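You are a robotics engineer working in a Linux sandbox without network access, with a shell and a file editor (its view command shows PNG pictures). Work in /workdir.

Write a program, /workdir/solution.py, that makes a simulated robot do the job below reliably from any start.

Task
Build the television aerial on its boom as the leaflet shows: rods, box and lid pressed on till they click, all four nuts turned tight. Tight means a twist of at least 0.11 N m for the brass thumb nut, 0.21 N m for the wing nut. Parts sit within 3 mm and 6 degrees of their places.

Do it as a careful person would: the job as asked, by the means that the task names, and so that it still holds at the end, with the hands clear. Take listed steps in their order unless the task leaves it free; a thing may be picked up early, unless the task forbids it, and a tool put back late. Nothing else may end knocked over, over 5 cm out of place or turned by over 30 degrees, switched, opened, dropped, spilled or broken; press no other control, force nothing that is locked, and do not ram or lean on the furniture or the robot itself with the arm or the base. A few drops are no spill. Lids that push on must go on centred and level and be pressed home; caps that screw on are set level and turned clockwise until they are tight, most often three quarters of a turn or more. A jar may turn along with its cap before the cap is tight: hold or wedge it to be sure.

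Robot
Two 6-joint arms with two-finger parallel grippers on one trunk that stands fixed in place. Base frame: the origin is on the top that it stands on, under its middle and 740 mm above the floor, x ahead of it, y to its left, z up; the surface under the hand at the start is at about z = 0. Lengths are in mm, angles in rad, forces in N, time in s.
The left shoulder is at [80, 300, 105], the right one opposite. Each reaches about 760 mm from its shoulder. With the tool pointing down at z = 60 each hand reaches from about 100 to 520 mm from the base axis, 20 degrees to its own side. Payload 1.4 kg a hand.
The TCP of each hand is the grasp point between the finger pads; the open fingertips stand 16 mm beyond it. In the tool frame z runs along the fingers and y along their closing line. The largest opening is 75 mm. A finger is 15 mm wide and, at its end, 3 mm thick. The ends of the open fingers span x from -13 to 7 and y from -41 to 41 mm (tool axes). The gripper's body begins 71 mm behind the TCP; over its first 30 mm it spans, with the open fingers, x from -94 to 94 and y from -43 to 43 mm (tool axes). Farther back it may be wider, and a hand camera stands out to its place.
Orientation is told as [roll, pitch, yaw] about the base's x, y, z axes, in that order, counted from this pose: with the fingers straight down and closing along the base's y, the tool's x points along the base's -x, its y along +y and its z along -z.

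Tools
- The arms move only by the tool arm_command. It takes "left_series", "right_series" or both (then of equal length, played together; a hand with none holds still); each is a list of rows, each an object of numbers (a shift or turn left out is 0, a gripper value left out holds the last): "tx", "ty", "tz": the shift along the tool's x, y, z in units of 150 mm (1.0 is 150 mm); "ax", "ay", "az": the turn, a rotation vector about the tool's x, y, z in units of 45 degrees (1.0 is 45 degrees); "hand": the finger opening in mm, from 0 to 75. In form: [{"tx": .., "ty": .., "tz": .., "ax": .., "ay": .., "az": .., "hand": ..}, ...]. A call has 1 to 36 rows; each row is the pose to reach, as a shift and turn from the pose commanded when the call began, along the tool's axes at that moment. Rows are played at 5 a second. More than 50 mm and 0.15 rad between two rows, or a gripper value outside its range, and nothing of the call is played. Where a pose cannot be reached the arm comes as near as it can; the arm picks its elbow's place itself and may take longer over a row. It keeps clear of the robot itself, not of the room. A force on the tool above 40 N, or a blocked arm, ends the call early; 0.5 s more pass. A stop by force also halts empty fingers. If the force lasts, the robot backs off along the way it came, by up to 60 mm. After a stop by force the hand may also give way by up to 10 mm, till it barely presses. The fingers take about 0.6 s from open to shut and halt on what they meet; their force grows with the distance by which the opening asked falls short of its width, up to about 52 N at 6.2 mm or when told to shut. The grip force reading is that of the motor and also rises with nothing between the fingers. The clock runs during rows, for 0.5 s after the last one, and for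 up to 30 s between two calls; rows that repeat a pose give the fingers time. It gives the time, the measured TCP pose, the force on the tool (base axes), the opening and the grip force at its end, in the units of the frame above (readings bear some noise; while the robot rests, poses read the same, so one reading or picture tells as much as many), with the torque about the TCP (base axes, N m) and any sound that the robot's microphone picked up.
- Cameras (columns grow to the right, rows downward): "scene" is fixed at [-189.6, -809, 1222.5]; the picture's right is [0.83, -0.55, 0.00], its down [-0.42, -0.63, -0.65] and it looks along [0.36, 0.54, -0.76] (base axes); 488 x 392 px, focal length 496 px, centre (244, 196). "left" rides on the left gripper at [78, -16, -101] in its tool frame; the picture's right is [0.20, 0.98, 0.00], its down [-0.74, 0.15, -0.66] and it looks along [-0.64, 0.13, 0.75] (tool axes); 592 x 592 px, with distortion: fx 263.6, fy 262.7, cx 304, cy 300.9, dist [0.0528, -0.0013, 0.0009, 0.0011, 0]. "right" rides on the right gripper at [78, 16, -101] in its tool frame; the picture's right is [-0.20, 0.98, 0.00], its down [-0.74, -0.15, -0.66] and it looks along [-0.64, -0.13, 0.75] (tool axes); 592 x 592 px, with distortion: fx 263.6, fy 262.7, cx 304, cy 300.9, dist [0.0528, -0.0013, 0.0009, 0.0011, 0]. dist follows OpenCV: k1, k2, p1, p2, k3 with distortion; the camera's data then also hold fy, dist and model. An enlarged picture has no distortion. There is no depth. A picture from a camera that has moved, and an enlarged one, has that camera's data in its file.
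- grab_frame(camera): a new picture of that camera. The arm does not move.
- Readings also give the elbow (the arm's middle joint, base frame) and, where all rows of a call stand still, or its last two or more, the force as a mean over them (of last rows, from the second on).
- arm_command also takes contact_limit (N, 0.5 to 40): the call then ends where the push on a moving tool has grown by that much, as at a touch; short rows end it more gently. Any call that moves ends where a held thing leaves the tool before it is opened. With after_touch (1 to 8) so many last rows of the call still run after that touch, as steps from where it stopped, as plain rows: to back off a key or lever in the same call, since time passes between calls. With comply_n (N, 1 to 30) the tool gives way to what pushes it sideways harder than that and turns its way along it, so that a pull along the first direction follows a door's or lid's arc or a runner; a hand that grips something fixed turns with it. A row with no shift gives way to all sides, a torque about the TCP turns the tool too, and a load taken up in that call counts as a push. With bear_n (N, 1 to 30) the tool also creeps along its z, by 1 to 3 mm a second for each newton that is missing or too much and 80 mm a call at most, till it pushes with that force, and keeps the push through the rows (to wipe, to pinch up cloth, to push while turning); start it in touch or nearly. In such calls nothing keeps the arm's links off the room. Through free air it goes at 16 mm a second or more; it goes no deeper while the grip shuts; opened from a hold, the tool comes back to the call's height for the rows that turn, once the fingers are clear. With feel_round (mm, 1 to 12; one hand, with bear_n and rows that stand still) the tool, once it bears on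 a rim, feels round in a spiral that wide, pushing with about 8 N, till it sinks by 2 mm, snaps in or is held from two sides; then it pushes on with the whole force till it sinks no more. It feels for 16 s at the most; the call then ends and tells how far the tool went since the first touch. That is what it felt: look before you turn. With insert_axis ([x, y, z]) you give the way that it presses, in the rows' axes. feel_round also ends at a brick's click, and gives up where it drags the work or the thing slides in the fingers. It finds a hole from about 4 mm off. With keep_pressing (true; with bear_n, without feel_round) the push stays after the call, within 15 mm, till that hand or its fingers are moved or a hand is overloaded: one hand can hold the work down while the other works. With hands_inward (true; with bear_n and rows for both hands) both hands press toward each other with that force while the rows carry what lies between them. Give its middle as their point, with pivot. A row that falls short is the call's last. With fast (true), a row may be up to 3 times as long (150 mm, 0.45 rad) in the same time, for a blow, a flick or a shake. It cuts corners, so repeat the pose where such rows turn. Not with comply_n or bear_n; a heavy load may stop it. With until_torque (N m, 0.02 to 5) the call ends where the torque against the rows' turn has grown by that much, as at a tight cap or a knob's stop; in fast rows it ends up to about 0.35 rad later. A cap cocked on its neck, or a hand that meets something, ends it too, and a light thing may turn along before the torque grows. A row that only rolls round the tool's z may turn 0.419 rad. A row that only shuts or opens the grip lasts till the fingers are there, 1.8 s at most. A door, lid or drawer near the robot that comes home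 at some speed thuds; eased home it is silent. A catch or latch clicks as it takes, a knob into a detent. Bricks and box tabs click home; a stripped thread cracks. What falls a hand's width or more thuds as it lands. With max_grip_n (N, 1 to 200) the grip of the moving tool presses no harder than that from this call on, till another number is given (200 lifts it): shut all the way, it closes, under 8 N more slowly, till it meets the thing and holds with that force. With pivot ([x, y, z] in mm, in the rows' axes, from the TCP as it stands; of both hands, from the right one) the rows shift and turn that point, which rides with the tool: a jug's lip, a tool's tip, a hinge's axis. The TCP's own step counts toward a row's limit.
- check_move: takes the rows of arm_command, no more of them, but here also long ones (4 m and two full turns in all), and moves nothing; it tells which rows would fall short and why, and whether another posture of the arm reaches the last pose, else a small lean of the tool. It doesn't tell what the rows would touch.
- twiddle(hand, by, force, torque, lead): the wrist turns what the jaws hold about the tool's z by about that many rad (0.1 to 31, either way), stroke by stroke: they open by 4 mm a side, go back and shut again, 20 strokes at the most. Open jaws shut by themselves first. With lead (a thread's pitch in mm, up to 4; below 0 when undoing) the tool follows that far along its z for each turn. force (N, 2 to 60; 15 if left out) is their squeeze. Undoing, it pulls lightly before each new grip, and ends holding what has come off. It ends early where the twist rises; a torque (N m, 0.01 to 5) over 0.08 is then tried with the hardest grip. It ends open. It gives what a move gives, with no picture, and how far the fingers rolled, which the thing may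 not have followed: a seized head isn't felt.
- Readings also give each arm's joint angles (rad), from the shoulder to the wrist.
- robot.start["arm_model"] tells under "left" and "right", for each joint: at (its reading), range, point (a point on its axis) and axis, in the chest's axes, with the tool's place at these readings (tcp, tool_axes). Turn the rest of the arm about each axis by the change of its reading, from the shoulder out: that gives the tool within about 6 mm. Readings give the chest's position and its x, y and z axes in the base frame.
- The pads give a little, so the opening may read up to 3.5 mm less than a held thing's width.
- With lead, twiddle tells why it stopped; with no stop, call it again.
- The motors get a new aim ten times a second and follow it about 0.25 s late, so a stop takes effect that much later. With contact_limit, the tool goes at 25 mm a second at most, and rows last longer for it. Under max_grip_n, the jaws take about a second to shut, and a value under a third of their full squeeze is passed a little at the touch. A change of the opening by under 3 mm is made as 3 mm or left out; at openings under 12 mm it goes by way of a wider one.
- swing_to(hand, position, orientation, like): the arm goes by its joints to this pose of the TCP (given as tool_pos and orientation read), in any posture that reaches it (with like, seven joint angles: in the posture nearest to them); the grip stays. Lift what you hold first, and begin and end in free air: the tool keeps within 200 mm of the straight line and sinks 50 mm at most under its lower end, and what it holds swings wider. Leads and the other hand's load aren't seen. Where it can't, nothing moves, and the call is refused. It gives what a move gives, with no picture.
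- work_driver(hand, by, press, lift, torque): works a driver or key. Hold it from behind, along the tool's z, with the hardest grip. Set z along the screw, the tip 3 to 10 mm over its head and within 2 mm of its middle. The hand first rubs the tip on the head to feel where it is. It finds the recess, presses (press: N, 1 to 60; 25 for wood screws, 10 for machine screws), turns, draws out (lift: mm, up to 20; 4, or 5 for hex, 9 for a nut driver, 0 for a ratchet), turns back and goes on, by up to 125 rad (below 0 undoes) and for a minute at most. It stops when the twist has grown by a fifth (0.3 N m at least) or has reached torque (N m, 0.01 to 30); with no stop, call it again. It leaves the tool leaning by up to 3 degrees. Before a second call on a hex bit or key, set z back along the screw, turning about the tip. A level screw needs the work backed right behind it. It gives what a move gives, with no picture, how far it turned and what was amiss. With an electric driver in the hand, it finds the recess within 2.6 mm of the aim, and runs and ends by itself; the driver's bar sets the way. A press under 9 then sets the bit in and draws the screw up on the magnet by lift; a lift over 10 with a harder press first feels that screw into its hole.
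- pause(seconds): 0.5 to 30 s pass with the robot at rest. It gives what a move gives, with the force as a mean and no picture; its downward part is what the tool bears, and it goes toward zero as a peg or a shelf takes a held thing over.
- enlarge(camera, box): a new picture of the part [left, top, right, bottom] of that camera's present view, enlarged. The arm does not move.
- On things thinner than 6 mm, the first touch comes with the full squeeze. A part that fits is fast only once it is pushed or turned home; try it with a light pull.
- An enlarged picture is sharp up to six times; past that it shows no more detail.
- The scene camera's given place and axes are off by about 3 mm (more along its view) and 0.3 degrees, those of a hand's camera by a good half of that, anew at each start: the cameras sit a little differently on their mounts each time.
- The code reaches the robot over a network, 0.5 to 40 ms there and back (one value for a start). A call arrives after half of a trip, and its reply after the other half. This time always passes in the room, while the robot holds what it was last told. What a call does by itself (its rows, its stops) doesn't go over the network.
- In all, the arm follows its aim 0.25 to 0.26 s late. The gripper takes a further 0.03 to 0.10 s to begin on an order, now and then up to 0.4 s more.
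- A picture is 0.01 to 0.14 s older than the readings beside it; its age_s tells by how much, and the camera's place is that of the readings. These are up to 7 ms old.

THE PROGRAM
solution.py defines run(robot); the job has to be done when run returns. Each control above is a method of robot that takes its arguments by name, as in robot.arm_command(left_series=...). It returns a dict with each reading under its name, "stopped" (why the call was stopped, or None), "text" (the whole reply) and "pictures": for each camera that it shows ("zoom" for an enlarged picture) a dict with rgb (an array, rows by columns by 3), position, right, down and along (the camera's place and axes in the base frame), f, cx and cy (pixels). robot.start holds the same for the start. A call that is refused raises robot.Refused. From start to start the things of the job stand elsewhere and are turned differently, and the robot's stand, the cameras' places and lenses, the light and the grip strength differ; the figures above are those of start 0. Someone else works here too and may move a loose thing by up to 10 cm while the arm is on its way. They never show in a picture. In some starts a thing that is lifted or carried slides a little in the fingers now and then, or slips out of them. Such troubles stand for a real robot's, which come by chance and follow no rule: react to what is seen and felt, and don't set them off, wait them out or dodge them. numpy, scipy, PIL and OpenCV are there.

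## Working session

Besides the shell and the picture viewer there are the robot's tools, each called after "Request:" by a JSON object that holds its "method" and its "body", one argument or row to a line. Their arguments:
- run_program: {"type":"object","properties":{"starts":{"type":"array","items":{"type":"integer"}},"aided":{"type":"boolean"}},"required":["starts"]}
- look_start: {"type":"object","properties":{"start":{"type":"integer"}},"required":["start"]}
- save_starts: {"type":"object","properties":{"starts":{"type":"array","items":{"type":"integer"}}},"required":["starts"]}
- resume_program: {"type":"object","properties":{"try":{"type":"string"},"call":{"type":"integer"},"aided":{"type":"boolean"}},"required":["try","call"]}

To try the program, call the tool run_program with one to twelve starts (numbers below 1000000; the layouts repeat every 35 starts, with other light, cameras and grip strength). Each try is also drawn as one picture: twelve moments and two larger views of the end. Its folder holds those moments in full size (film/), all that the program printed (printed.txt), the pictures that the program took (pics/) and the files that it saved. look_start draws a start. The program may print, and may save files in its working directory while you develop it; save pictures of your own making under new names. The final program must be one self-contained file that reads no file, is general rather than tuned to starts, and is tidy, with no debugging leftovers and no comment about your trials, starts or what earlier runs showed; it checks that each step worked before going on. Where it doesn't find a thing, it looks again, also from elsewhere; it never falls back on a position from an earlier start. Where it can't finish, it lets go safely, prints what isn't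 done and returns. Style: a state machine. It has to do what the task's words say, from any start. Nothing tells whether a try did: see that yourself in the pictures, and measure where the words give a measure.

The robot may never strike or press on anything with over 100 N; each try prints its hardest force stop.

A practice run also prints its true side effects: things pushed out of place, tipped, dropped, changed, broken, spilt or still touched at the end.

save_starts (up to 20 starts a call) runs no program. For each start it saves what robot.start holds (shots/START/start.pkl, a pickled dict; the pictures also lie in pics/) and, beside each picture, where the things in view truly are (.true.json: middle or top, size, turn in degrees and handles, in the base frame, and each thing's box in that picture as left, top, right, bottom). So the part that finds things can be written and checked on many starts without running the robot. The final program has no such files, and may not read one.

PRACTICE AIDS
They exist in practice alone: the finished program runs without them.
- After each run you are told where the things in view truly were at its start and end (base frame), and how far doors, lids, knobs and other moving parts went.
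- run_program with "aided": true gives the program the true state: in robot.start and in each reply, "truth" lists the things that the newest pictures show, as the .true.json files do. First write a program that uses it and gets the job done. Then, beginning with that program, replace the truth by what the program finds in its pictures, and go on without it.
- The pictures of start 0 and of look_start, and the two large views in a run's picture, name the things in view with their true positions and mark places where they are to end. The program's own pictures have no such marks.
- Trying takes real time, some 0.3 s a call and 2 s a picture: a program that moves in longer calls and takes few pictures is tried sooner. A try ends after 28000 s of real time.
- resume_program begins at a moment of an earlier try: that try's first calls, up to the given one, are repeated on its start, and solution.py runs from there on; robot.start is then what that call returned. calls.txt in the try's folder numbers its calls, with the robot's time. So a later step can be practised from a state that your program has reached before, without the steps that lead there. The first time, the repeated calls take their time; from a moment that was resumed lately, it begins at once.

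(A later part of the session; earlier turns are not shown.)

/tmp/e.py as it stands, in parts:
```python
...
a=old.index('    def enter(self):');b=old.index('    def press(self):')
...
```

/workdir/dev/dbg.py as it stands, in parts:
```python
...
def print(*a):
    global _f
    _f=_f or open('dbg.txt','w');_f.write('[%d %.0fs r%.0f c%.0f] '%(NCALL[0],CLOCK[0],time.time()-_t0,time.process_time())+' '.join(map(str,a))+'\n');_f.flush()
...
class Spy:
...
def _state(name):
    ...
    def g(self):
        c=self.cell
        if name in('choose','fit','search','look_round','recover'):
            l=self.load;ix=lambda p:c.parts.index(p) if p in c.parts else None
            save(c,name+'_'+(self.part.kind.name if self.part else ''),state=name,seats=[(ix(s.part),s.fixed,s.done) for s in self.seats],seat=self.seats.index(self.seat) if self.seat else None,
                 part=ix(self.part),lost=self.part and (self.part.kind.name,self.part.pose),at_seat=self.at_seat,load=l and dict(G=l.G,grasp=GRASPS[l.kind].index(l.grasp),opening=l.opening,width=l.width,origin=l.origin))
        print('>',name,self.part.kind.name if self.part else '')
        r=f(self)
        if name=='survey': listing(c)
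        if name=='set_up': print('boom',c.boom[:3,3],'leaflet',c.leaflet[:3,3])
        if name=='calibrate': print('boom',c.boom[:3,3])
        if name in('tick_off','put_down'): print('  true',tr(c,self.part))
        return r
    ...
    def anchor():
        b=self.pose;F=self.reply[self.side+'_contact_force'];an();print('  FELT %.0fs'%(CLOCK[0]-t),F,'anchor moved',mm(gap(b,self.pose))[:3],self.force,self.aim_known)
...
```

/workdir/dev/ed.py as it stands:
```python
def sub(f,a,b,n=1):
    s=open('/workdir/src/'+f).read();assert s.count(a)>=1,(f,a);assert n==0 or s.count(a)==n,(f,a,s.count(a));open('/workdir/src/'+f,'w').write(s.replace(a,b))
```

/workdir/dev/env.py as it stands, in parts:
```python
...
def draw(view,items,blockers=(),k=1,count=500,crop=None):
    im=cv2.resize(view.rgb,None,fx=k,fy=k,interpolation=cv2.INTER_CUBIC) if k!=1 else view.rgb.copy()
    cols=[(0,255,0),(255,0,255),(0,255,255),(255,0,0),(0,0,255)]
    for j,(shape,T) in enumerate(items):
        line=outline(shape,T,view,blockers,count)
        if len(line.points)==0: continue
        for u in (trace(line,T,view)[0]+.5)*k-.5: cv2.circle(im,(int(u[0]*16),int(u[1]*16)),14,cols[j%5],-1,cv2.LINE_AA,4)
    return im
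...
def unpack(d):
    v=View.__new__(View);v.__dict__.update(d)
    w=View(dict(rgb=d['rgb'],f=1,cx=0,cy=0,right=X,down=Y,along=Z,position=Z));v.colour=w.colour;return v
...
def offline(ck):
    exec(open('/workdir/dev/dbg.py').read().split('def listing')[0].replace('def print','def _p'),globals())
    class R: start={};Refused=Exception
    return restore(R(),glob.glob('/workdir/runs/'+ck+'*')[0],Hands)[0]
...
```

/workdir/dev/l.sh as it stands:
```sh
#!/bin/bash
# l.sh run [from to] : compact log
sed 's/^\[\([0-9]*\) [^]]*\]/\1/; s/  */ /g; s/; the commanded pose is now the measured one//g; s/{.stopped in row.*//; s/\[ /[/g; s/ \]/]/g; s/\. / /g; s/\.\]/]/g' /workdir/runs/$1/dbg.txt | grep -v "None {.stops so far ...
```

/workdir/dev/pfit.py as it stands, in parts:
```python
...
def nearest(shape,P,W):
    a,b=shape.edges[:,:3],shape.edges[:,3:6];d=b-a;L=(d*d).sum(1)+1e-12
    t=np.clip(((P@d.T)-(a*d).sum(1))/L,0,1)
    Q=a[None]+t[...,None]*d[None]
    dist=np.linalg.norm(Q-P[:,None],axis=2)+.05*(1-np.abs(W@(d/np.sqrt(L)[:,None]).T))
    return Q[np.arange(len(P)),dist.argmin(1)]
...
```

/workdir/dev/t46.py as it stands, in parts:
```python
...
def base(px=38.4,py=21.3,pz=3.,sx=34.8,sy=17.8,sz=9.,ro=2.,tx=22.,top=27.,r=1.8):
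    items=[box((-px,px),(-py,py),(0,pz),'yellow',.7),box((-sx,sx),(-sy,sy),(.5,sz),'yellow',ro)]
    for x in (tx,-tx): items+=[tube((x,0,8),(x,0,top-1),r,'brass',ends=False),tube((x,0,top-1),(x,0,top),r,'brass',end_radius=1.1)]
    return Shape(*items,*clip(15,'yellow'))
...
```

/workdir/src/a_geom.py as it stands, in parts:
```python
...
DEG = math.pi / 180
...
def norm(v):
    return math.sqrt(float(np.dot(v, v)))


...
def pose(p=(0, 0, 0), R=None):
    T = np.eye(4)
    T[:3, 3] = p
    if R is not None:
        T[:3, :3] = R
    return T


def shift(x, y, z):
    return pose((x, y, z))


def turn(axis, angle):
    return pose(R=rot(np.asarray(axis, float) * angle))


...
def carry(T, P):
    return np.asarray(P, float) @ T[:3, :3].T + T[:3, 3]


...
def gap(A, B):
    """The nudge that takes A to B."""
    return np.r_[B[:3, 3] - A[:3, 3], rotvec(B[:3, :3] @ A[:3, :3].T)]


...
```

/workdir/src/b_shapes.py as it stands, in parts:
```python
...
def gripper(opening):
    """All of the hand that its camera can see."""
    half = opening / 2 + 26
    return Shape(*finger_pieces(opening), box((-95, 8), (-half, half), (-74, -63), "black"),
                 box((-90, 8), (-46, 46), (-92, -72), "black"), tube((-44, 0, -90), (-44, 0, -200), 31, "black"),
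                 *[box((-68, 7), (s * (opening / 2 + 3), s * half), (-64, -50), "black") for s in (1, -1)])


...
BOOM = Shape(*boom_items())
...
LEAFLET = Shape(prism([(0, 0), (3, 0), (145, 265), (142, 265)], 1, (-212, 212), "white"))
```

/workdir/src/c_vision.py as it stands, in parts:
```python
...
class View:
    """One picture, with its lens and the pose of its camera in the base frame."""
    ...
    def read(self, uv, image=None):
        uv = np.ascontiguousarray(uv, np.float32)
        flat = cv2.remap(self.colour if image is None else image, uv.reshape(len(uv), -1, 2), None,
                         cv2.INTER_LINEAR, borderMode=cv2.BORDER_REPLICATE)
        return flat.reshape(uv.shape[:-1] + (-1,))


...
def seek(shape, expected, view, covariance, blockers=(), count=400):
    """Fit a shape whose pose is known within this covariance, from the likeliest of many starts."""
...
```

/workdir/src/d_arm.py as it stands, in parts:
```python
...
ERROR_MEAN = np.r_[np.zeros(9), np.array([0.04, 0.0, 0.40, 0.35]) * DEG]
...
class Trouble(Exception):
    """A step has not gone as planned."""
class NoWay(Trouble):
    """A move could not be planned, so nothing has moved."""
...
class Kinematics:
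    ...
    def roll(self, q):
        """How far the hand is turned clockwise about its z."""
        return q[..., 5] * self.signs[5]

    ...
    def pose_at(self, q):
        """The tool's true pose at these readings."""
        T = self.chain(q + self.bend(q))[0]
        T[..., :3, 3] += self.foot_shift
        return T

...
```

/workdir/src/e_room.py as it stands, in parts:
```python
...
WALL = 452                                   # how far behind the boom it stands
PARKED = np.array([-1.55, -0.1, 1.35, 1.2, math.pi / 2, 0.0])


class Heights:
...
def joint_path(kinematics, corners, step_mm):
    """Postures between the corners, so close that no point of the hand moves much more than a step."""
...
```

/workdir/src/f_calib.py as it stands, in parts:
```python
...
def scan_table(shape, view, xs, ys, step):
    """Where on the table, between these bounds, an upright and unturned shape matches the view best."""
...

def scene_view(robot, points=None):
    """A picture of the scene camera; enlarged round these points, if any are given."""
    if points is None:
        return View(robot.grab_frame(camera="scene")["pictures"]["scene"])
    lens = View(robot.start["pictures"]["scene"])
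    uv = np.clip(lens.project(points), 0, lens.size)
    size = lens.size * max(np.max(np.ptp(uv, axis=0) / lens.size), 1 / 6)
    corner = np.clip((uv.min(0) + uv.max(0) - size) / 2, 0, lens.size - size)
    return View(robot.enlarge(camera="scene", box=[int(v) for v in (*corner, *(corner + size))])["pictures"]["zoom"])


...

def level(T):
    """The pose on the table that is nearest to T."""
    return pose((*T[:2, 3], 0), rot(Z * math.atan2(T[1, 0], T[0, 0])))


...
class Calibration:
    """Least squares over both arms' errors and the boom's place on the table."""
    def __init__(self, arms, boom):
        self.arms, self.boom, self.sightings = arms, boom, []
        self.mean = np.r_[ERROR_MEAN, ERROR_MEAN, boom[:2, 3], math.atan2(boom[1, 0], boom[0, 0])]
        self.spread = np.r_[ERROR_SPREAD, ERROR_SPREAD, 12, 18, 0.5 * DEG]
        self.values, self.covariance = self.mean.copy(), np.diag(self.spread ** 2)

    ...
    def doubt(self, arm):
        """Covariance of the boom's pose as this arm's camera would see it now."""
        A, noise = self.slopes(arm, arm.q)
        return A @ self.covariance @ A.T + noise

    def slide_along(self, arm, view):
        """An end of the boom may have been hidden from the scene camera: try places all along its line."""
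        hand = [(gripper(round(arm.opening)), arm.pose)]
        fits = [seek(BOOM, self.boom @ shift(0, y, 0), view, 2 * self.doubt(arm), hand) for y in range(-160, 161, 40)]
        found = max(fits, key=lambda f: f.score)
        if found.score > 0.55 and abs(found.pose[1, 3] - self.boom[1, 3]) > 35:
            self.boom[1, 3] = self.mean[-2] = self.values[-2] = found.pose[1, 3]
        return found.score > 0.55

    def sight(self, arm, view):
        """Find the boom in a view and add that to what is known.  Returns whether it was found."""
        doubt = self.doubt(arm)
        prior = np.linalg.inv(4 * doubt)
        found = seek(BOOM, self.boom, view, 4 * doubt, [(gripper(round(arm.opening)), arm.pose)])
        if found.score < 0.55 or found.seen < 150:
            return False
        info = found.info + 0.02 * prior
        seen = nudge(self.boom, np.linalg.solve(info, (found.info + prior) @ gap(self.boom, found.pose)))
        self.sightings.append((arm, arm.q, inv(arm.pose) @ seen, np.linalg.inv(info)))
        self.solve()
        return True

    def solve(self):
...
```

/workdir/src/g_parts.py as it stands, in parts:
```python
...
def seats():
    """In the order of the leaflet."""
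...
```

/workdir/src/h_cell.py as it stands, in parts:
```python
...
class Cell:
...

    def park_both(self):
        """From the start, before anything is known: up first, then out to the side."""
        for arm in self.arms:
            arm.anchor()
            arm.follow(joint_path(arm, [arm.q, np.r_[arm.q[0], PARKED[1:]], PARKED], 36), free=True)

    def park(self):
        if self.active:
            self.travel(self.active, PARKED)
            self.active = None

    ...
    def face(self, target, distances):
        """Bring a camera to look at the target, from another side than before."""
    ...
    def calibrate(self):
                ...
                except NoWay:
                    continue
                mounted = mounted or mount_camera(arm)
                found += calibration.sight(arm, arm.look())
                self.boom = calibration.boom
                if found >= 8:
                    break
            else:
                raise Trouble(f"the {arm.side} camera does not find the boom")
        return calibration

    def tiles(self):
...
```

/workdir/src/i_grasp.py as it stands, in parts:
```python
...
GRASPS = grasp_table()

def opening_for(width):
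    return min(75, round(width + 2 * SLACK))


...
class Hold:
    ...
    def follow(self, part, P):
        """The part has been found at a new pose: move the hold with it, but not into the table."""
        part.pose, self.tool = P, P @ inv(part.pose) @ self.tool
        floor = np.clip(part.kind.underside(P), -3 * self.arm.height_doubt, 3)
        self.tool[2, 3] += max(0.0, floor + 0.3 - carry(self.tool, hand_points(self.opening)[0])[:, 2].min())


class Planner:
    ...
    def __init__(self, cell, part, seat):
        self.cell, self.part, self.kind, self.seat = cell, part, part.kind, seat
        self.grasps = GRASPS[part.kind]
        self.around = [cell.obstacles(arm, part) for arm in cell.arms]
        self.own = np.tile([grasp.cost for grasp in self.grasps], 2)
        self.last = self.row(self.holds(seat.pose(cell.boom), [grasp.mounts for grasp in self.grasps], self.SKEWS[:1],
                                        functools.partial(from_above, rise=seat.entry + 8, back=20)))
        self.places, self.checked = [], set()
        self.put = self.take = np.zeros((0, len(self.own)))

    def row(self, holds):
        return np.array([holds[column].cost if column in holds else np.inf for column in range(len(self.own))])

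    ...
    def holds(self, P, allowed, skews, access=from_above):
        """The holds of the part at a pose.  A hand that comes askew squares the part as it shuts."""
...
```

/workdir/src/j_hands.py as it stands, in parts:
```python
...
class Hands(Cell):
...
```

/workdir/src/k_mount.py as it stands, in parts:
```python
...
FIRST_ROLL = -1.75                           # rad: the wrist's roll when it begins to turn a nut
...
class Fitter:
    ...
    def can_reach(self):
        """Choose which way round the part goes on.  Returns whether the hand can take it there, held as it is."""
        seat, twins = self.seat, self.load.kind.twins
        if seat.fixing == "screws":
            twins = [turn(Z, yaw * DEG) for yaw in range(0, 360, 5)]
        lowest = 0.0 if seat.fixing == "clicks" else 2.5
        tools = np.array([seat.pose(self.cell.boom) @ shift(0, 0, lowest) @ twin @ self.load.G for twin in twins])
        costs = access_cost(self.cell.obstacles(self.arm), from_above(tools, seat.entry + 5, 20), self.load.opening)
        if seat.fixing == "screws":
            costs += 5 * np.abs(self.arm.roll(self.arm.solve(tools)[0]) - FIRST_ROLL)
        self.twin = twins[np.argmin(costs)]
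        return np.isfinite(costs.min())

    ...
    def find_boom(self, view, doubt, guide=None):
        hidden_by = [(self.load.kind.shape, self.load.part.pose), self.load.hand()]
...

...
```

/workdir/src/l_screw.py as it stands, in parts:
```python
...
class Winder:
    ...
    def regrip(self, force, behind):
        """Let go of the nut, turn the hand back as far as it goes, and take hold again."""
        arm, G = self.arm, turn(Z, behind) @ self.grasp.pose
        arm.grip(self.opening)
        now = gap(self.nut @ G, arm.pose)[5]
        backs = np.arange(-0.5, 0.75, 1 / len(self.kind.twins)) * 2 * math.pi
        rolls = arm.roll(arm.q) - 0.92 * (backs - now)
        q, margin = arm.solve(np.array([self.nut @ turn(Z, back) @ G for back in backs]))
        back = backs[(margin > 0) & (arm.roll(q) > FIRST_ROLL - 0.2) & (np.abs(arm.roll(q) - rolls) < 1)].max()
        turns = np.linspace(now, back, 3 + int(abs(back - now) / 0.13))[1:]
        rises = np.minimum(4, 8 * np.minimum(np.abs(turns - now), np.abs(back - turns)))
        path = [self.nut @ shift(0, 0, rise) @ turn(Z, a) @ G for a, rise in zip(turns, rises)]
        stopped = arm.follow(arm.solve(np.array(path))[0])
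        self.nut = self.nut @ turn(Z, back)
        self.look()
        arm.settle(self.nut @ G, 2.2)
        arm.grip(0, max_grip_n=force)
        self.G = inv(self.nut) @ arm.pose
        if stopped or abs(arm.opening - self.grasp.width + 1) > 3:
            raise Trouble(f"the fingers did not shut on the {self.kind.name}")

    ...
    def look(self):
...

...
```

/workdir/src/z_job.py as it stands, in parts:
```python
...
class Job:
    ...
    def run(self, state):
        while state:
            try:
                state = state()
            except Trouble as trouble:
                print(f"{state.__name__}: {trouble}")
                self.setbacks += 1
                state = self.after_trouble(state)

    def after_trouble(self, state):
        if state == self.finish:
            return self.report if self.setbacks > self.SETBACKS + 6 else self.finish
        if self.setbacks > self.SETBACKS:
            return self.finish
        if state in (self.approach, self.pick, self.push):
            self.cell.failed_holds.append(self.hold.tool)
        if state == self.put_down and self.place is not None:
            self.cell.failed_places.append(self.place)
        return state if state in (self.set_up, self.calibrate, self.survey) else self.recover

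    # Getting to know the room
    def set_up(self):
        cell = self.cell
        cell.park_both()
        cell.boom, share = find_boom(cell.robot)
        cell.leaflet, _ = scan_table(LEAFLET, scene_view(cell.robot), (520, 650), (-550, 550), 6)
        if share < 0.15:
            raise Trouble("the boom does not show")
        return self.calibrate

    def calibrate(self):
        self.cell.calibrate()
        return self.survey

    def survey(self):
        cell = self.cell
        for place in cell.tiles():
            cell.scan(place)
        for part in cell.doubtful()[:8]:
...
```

```bash
cd /workdir; export OMP_NUM_THREADS=1 OPENBLAS_NUM_THREADS=1; sed -n 105,126p src/c_vision.py; sed -n 182,213p src/c_vision.py; cat > dev/t99.py <<'E'
from env import *
TRUE={31:(330,321),23:(280,271),15:(330,21),4:(330,-179),30:(330,321),12:(330,21),0:(330,21),14:(330,221)};ims=[]
for d in sorted(glob.glob('/workdir/runs/048*')):
    out,start=pickle.load(open(d+'/lookout.pkl','rb'))
    class R: Refused=Exception
    R.start=start;cell=Hands(R());res=[];t=time.time()
    for arm,(side,q,v) in zip(cell.arms,out):
        v=unpack(v);arm.q=q;arm.pose=arm.pose_at(q);hand=[(gripper(75),arm.pose)]
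        for x in range(250,420,40):
            for y in arm.base[1]+np.arange(-320,161,40)*arm.mirror:
                c=Calibration([arm],shift(x,y,0));f=seek(BOOM,c.boom,v,2*c.doubt(arm),hand);res.append((f.score,f.seen,side,f.pose,v,arm))
    res.sort(key=lambda r:-r[0]);n=int(d.split('start')[-1]);b=res[0]
    other=[r for r in res if norm(r[3][:2,3]-b[3][:2,3])>30 and r[2]==b[2]][0];o2=[r for r in res if r[2]!=b[2]][0]
    print(n,TRUE[n],'best %.2f %d'%b[:2],b[2],b[3][:3,3].round(),'| next %.2f'%other[0],other[3][:3,3].round(),'| other arm %.2f'%o2[0],o2[3][:3,3].round(),'%.0fs'%(time.time()-t))
    ims.append(draw(b[4],[(BOOM,b[3])],[(gripper(75),b[5].pose)])[:330])
cv2.imwrite('/workdir/v/a.jpg',np.vstack([np.hstack(ims[i:i+2]) for i in (0,6)])[...,::-1])
E
python dev/t99.py
```

```text
    to_camera = inv(view.pose) @ T
    a, b = a[shown], b[shown]
    span = np.linalg.norm(np.cross(b - a, (a + b) / 2 - eye), axis=1) / np.linalg.norm((a + b) / 2 - eye, axis=1)
    span *= shape.edges[shown, 13]
    ends = np.cumsum(span + 1e-9)
    at = (np.arange(8 * count) + 0.5) * ends[-1] / (8 * count)
    k = np.searchsorted(ends, at)
    P = b[k] + (a[k] - b[k]) * ((ends[k] - at) / (span[k] + 1e-9))[:, None]
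    C = carry(to_camera, P)
    keep = np.flatnonzero((C[:, 2] > 25) & view.inside(view.pixels(C), 5))
    if len(keep):
        weight = np.cumsum(1 / C[keep, 2])
        keep = keep[np.unique(np.searchsorted(weight, (np.arange(count) + 0.5) * weight[-1] / count))]
        keep = keep[~shape.hides(P[keep], eye)]
    for other, place in blockers:
        M = inv(place) @ T
        keep = keep[~other.hides(carry(M, P[keep]), carry(M, eye), 0.5)]
    k = k[keep]
    ways = (b - a)[k] / np.linalg.norm((b - a)[k], axis=1, keepdims=True)
    return Outline(P[keep], ways, shape.tones[shown[k]], -(n1 + n2)[shown[k]] * rim[shown[k], None])


def fit(shape, start, views, prior, blockers=(), spreads=(1.5, 1.0, 0.6, 0.35, 0.2, 0.2), expected=None, count=300):
    """Move the shape from its start pose until its edges lie on those of the views.

    The spreads (mm) tell how far an edge is sought in each round; the prior ties the result to the
    expected pose.  Blur makes a shape look a little fatter or thinner, so that is fitted too."""
    T, expected = start, start if expected is None else expected
    result = Fit(T, 0.0, 0, np.zeros((6, 6)))
    for i, spread in enumerate(spreads):
        if i % 2 == 0:
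            lines = [(view, outline(shape, T, view, blockers, count)) for view in views]
        rows = []
        for view, line in lines:
            if len(line.points) > 3:
                uv, normal, scale = trace(line, T, view)
                width = np.hypot(spread * scale, 0.7)
                offset, clear = edge_offsets(view, uv, normal, width)
                sigma = np.hypot(0.06 * scale, 0.25) * math.sqrt(count / 25)
                J = slopes(line, T, view, normal)
                swell = np.sign(np.einsum("ij,ij->i", J[:, :3] @ T[:3, :3], line.inward)) * np.hypot(0.08 * scale, 0.3)
                rows.append(np.c_[J, swell, offset, clear, width, sigma])
        if not rows:
            break
        rows = np.vstack(rows)
        J, (offset, clear, width, sigma) = rows[:, :7], rows[:, 7:].T
        d, pull = np.zeros(7), np.r_[prior @ gap(T, expected), 0]
        for tight in (2.0, 1.3, 1.0, 0.8):
            good = clear / (1 + ((offset - J @ d) / (tight * width)) ** 2) ** 2
            info = (J.T * (good / sigma ** 2)) @ J + np.diag(np.eye(7)[6])
            d = np.linalg.solve(info + np.pad(prior, (0, 1)), J.T @ (good * offset / sigma ** 2) + pull)
        T, info = nudge(T, d[:6]), info[:6, :6] - np.outer(info[:6, 6], info[:6, 6]) / info[6, 6]
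        result = Fit(T, float(np.mean(clear * (np.abs(offset - J @ d) < 1.2 * width))), len(rows), info)
    return result
0 (330, 21) best 0.88 338 right [320.  30.  -3.] | next 0.64 [319. -14.  -3.] | other arm 0.84 [308.  15. -11.] 13s
12 (330, 21) best 0.90 320 right [330.  10.  -6.] | next 0.64 [333. -33.  -2.] | other arm 0.85 [319.  18.  -2.] 15s
14 (330, 221) best 0.88 322 left [313. 223. -12.] | next 0.65 [312. 180. -13.] | other arm 0.25 [ 416. -482.   30.] 15s
15 (330, 21) best 0.90 318 right [347.  10.  -2.] | next 0.65 [346. -33.  -1.] | other arm 0.89 [299.  21. -20.] 14s
23 (280, 271) best 0.84 342 left [281. 271.  -1.] | next 0.67 [284. 401.   2.] | other arm 0.48 [237. -48. -20.] 14s
30 (330, 321) best 0.80 334 left [327. 316.  -2.] | next 0.71 [330. 231.  -0.] | other arm 0.28 [ 402. -505.   20.] 14s
31 (330, 321) best 0.90 339 left [329. 304.   4.] | next 0.70 [323. 348.   5.] | other arm 0.33 [253. -19.   2.] 18s
4 (330, -179) best 0.93 347 right [ 345. -184.   14.] | next 0.72 [ 347. -227.   17.] | other arm 0.21 [308. -34.  23.] 15s
```

View /workdir/v/a.jpg

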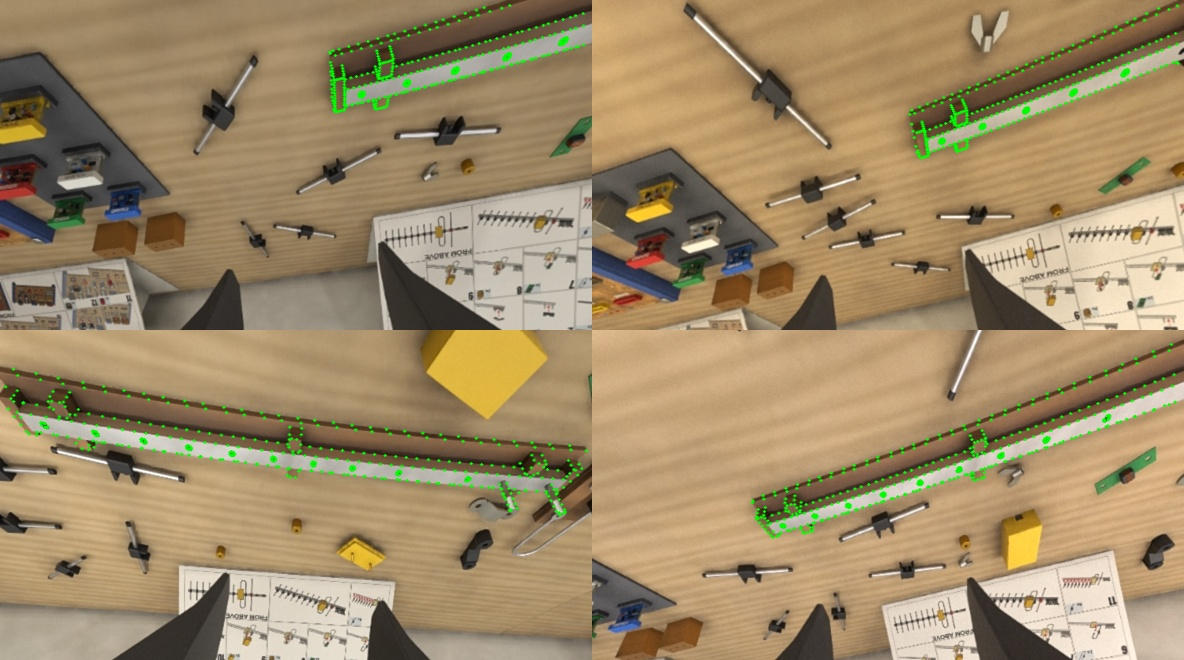

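```bash
cd /workdir; export OMP_NUM_THREADS=1 OPENBLAS_NUM_THREADS=1; python - <<'E'
exec(open('dev/ed.py').read())
s=open('src/f_calib.py').read()
a=s.index('def scene_view');b=s.index('def level(T)')
s=s[:a]+'''def seek_boom(arm, view, places):
    """The best fit of the boom in a view, tried from each of these rough poses."""
    hand = [(gripper(round(arm.opening)), arm.pose)]
    fits = [seek(BOOM, T, view, 2 * Calibration([arm], T).doubt(arm), hand) for T in places]
    return max(fits, key=lambda found: found.score * (found.seen > 150))


'''+s[b:]
a=s.index('    def slide_along');b=s.index('    def sight(')
s=s[:a]+s[b:]
s=s.replace('ERROR_SPREAD, 12, 18, 0.5 * DEG]','ERROR_SPREAD, 18, 18, 0.5 * DEG]')
open('src/f_calib.py','w').write(s)
sub('e_room.py','''PARKED = np.array([-1.55, -0.1, 1.35, 1.2, math.pi / 2, 0.0])
''','''PARKED = np.array([-1.55, -0.1, 1.35, 1.2, math.pi / 2, 0.0])
LOOKOUT = np.array([0.0, -0.4, 1.6, 1.48, math.pi / 2, 0.0])
''')
s=open('src/h_cell.py').read()
a=s.index('    def park_both');b=s.index('    def park(self)')
s=s[:a]+'''    def look_out(self, swing):
        """Before anything is known: raise each hand in turn, look over the table, and park it.  Finds the boom roughly."""
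        self.park()
        views, fits = [], []
        for arm in self.arms:
            arm.errors = ERROR_MEAN.copy()
            arm.anchor()
            arm.follow(joint_path(arm, [arm.q, np.r_[swing, LOOKOUT[1:]]], 36), free=True, hand=75)
            views.append(arm.look())
            places = [shift(x, y * arm.mirror, 0) for x in range(240, 400, 50) for y in range(-20, 500, 40)]
            fits.append(seek_boom(arm, views[-1], places))
            arm.follow(joint_path(arm, [arm.q, PARKED], 36), free=True)
        found = max(fits, key=lambda found: found.score)
        if found.score < 0.6:
            raise Trouble("the boom does not show")
        self.find_leaflet(found.pose[:2, 3], views)
        self.boom = shift(*found.pose[:2, 3], 0)

    def find_leaflet(self, boom, hand_views):
        """It stands behind the boom.  The scene camera is tried first, since its place is known better."""
        pictures = [reply["pictures"]["scene"] for reply in (self.robot.grab_frame(camera="scene"), self.robot.start)]
        for view in [*map(View, pictures), *hand_views]:
            place, score = scan_table(LEAFLET, view, boom[0] + (160, 340), boom[1] + (-150, 150), 6)
            if score > 0.6:
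                self.leaflet = place
                return
        raise Trouble("the leaflet does not show")

'''+s[b:]
open('src/h_cell.py','w').write(s)
sub('h_cell.py','''    def calibrate(self):
        """Look at the boom from postures that differ as much as they can, until the errors are known."""
        calibration = Calibration(self.arms, self.boom)
        for y in (240, -240, 160):
            arm = self.face(carry(self.boom, (0, y, 25)), (320, 370))
            if calibration.slide_along(arm, arm.look()):
                break
''','''    def confirm_boom(self):
        """Its holes repeat along it, so look at an end from closer by, and try places all along its line."""
        for y in (240, -240, 160):
            arm = self.face(carry(self.boom, (0, y, 25)), (320, 370))
            found = seek_boom(arm, arm.look(), [self.boom @ shift(0, along, 0) for along in range(-160, 161, 40)])
            if found.score > 0.6:
                way = gap(self.boom, found.pose)[:2]
                self.boom = shift(*way / (1 if abs(way[1]) > 35 else 2), 0) @ self.boom
                return
        raise Trouble("the boom is not where it seemed to be")

    def calibrate(self):
        """Look at the boom from postures that differ as much as they can, until the errors are known."""
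        calibration = Calibration(self.arms, self.boom)
''')
sub('h_cell.py','''does not find the boom")
        return calibration
''','''does not find the boom")
''')
sub('z_job.py','''        cell = self.cell
        cell.park_both()
        cell.boom, share = find_boom(cell.robot)
        cell.leaflet, _ = scan_table(LEAFLET, scene_view(cell.robot), (520, 650), (-550, 550), 6)
        if share < 0.15:
            raise Trouble("the boom does not show")
        return self.calibrate
''','''        self.cell.look_out(swing=(0.0, 0.4, -0.4)[self.setbacks % 3])
        self.cell.confirm_boom()
        return self.calibrate
''')
sub('z_job.py','''        return state if state in (self.set_up, self.calibrate, self.survey) else self.recover
''','''        if state in (self.set_up, self.calibrate):
            return self.set_up
        return state if state == self.survey else self.recover
''')
sub('z_job.py','''            except Trouble as trouble:
''','''            except (Trouble, ValueError) as trouble:    # numpy raises the latter where a fit or a choice has no solution
''')
sub('i_grasp.py','''def opening_for(width):''','''def mounting_arms(cell, seat):
    """The arms that may fill a seat.  For a nut: those that can turn it through a whole stroke, or the one that comes nearest."""
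    if seat.fixing != "screws":
        return cell.arms
    grasp = next(grasp for grasp in GRASPS[seat.kind] if grasp.mounts)
    tools = np.array([seat.pose(cell.boom) @ shift(0, 0, seat.stop) @ turn(Z, yaw * DEG) @ grasp.pose for yaw in range(0, 360, 15)])
    margins = [margin[np.abs(arm.roll(q)) < 1.5].min() for arm in cell.arms for q, margin in [arm.solve(tools)]]
    return [arm for arm, margin in zip(cell.arms, margins) if margin >= min(0.04, max(margins))]


def opening_for(width):''')
sub('i_grasp.py','''        self.last = self.row(self.holds(seat.pose(cell.boom), [grasp.mounts for grasp in self.grasps], self.SKEWS[:1],
                                        functools.partial(from_above, rise=seat.entry + 8, back=20)))
''','''        last = self.holds(seat.pose(cell.boom), [grasp.mounts for grasp in self.grasps], self.SKEWS[:1],
                          functools.partial(from_above, rise=seat.entry + 8, back=20))
        self.last = self.row({column: hold for column, hold in last.items() if hold.arm in mounting_arms(cell, seat)})
''')
sub('k_mount.py','''        return np.isfinite(costs.min())''','''        return np.isfinite(costs.min()) and self.arm in mounting_arms(self.cell, seat)''')
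sub('l_screw.py','''        back = backs[(margin > 0) & (arm.roll(q) > FIRST_ROLL - 0.2) & (np.abs(arm.roll(q) - rolls) < 1)].max()
''','''        backs = backs[(margin > 0) & (arm.roll(q) > FIRST_ROLL - 0.2) & (np.abs(arm.roll(q) - rolls) < 1)]
        if not len(backs):
            raise NoWay(f"the hand cannot go back round the {self.kind.name}")
        back = backs.max()
''')
E
sed -i "s/print('boom',c.boom\[:3,3\],'leaflet'/print('boom',c.boom[:3,3],'leaflet'/" dev/dbg.py
cat > dev/t100.py <<'E'
from env import *
for d in sorted(glob.glob('/workdir/runs/048*')):
    out,start=pickle.load(open(d+'/lookout.pkl','rb'));n=int(d.split('start')[-1]);b=np.array({31:(330,321),23:(280,271),15:(330,21),4:(330,-179),30:(330,321),12:(330,21),0:(330,21),14:(330,221)}[n],float)
    print(n,[('%d %d %.2f'%(*(T[:2,3]-b),s)) for v in [View(start['pictures']['scene'])]+[unpack(o[2]) for o in out] for T,s in [scan_table(LEAFLET,v,b[0]+(160,340),b[1]+(-150,150),6)]])
cell=offline('047_start28/ck0703')
for x in (280,330,380):
  for y in range(-179,322,50):
    cell.boom=shift(x,y,0);print(x,y,['/'.join(a.side[0] for a in mounting_arms(cell,s)) for s in seats() if s.fixing=='screws'],end=' ')
  print()
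E
python dev/t100.py | tr -d "',"
```

```text
0 [248 0 0.75 188 -20 0.57 197 -10 0.55]
12 [239 -26 0.76 227 -19 0.58 342 -8 0.66]
14 [224 6 0.82 190 35 0.33 269 -8 0.69]
15 [233 -45 0.80 163 -25 0.52 270 -8 0.52]
23 [260 -7 0.95 255 -14 0.72 263 8 0.96]
30 [234 24 0.75 176 104 0.44 253 43 0.96]
31 [231 -9 0.84 274 -23 0.30 285 22 0.76]
4 [242 -5 0.79 259 0 0.66 330 -7 0.47]
280 -179 [l l/r r r] 280 -129 [l l l/r l/r] 280 -79 [l l l/r l/r] 280 -29 [l l l l/r] 280 21 [l l l l] 280 71 [l l l l] 280 121 [l l l l] 280 171 [l l l l] 280 221 [l l l l] 280 271 [l l l l] 280 321 [l l l l] 
330 -179 [l l r r] 330 -129 [l l r l/r] 330 -79 [l l l l/r] 330 -29 [l l l l] 330 21 [l l l l] 330 71 [l l l l] 330 121 [l l l l] 330 171 [l l l l] 330 221 [l l l l] 330 271 [l l l l] 330 321 [l l l l] 
380 -179 [l l r r] 380 -129 [l l r r] 380 -79 [l l l l] 380 -29 [l l l l] 380 21 [l l l l] 380 71 [l l l l] 380 121 [l l l l] 380 171 [l l l l] 380 221 [l l l l] 380 271 [l l l l] 380 321 [l l l l] 
```

```bash
cd /workdir; W=140 dev/l.sh 047_start23 1362 1400 | grep -v -E "hold.follow|settled|look " | head -34; echo; W=140 dev/l.sh 047_start23 1548 1600 | grep -v -E "hold.follow|settled|look " | head -40
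```

```text
1365 ! arm_command None {'heard': 'snap'}
1366 pressed True snap p [280.4 267.1 50.6] F [1.2 -0.2 -0.4] aim-m [-2 -5 -3 10 4 -1] gap 15.1
1366 > release rod
1368 > check_seat rod
1369 at_seat [-0.2 -0 0.5 0.6 0.6 0.5] [0.68, 0.71, 0.72, 0.79]
1369 > tick_off rod
1369 true 
1369 > choose rod
1369 chain rod [47 166 8] tilt 89 cost 4.22 left w 6 z [-0.24 -0.1 -0.97] 
1369 > approach rod
1370 approach: there is no clear way
1370 > recover rod
1370 > look_round rod
1373 notice +rod[46 164 11] 0.60
1373 > choose rod
1373 chain rod [46 164 8] tilt 89 cost 4.73 right w 24 z [-0.58 0.45 -0.69] 
1373 > approach rod
1379 refind rod 0.63 moved [1.09 3.03 4.45 0.24 0.27 -0.15] vs rest [4.62 -0.24 0.74]
1379 > pick rod
1382 ! arm_command None {'right hand out of reach, approached as far as the arm can': "row 3 (row 3: the arm would meet the robot's body; sh
1383 ! arm_command None {'right hand out of reach, approached as far as the arm can': "row 1 (row 1: the arm would meet the robot's body; sh
1383 pick: the fingers met something at the rod
1383 > recover rod
1384 > look_round rod
1387 notice +rod[43 167 14] 0.74
1387 > choose rod
1387 chain rod [43 167 14] tilt 90 cost 4.59 right w 24 z [-0.62 0.48 -0.62] 
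1387 > approach rod
1390 refind rod 0.61 moved [3.04 0.45 -2.45 -0.22 0.23 -0.02] vs rest [4.08 -0.41 0.7]
1390 > pick rod
1393 ! arm_command None {'right hand out of reach, approached as far as the arm can': "row 2 (row 2: the arm would meet the robot's body; sh
1394 ! arm_command None {'right hand out of reach, approached as far as the arm can': "row 1 (row 1: the arm would meet the robot's body; sh
1394 pick: the fingers met something at the rod
1394 > recover rod

1550 ! arm_command None {'heard': 'snap'}
1551 pressed True snap p [281.4 180.2 51.7] F [0.1 -0.8 -1] aim-m [1 -4 -1 3 -1 -1] gap 15.1
1551 > release rod
1553 > check_seat rod
1554 at_seat [0 0.2 0 0.3 0.2 0.1] [0.69, 0.78, 0.72, 0.8]
1554 > tick_off rod
1554 true 
1554 > choose rod
1554 chain rod [45 166 8] tilt 89 cost 4.27 left w 6 z [0.24 0.03 -0.97] 
1554 > approach rod
1555 approach: there is no clear way
1555 > recover rod
1555 > look_round rod
1558 notice +rod[46 165 10] 0.61
1558 > choose rod
1558 chain rod [46 165 8] tilt 89 cost 3.19 right w 24 z [-0.45 0.57 -0.68] 
1558 > approach rod
1564 refind rod 0.65 moved [2.13 3.07 4.43 0.06 0.36 -0.22] vs rest [4.6 -0.25 0.93]
1564 > pick rod
1572 ! arm_command None {'right hand out of reach, approached as far as the arm can': "row 1 (row 1: the arm would meet the robot's body; sh
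1575 held rod False [0.49, 0.49] G [1.6 -2.6 1.4 -22.5 0.4 -20.5] gap 32.2
1576 held rod False [0.4, 0.4, 0.42, 0.34] G [1.6 -2.6 1.4 -22.5 0.4 -20.5] gap 32.2
1576 pick: the rod does not show in the hand
1576 > recover rod
1577 > recover_load rod
1578 held rod False [0.45] G [1.6 -2.6 1.4 -22.5 0.4 -20.5] gap 32.2
1579 held rod False [0.41, 0.39, 0.42, 0.3] G [1.6 -2.6 1.4 -22.5 0.4 -20.5] gap 32.2
1579 > put_back rod
1582 > look_round rod
1586 notice +rod[43 165 13] 0.73
1586 > choose rod
1586 chain rod [43 165 13] tilt 90 cost 4.64 right w 6 z [-0.51 0.06 -0.86] 
1586 > approach rod
1587 approach: there is no clear way
1587 > recover rod
1588 > look_round rod
1592 notice +rod[41 166 11] 0.60
1592 > choose rod
1592 chain rod [566 -59 8] tilt 89 cost 4.24 right w 24 z [0.27 0.61 -0.75] 
1592 > approach rod
```

```bash
cd /workdir && ls && wc -l src/*.py && cat dev/mr.py && cat dev/build.py
```

```text
dev
pics
runs
shots
solution.py
src
src_bak1
src_bak2
src_bak3
src_bak4
src_bak5
src_bak6
start0
summary.py
v
   225 src/a_geom.py
   151 src/b_shapes.py
   277 src/c_vision.py
   323 src/d_arm.py
   153 src/e_room.py
    99 src/f_calib.py
   220 src/g_parts.py
   299 src/h_cell.py
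   410 src/i_grasp.py
   225 src/j_hands.py
   160 src/k_mount.py
   117 src/l_screw.py
   262 src/z_job.py
  2921 total
def run(robot):
    robot=Spy(robot)
    if SPOIL and int(robot.start["left_tool_pos"][0]*10)%2: spoil()
    try:
        if CK: job,state=resume(robot)
        else: job=Job(robot);state=job.set_up
        job.run(state)
    except Exception:
        print(traceback.format_exc());raise
    _print('done',sum(s.done for s in job.seats),'of 19; cpu %.0f'%time.process_time())
SPOIL=False
import glob,sys
main=sys.argv[1] if len(sys.argv)>1 else None
parts=[open(f).read() for f in sorted(glob.glob('/workdir/src/[a-z]_*.py')) if not(main and '/z_' in f and 'NOZ' in open(main).read())]
if main:
    parts.append(open('/workdir/dev/dbg.py').read())
    parts.append('CK=%r\n'%(glob.glob('/workdir/runs/'+sys.argv[2]+'*')[0] if len(sys.argv)>2 else None))
    if len(sys.argv)>2: print(parts[-1])
    parts.append(open(main).read())
src=''.join(parts).rstrip()+'\n';compile(src,'solution.py','exec')
open('/workdir/solution.py','w').write(src)
```

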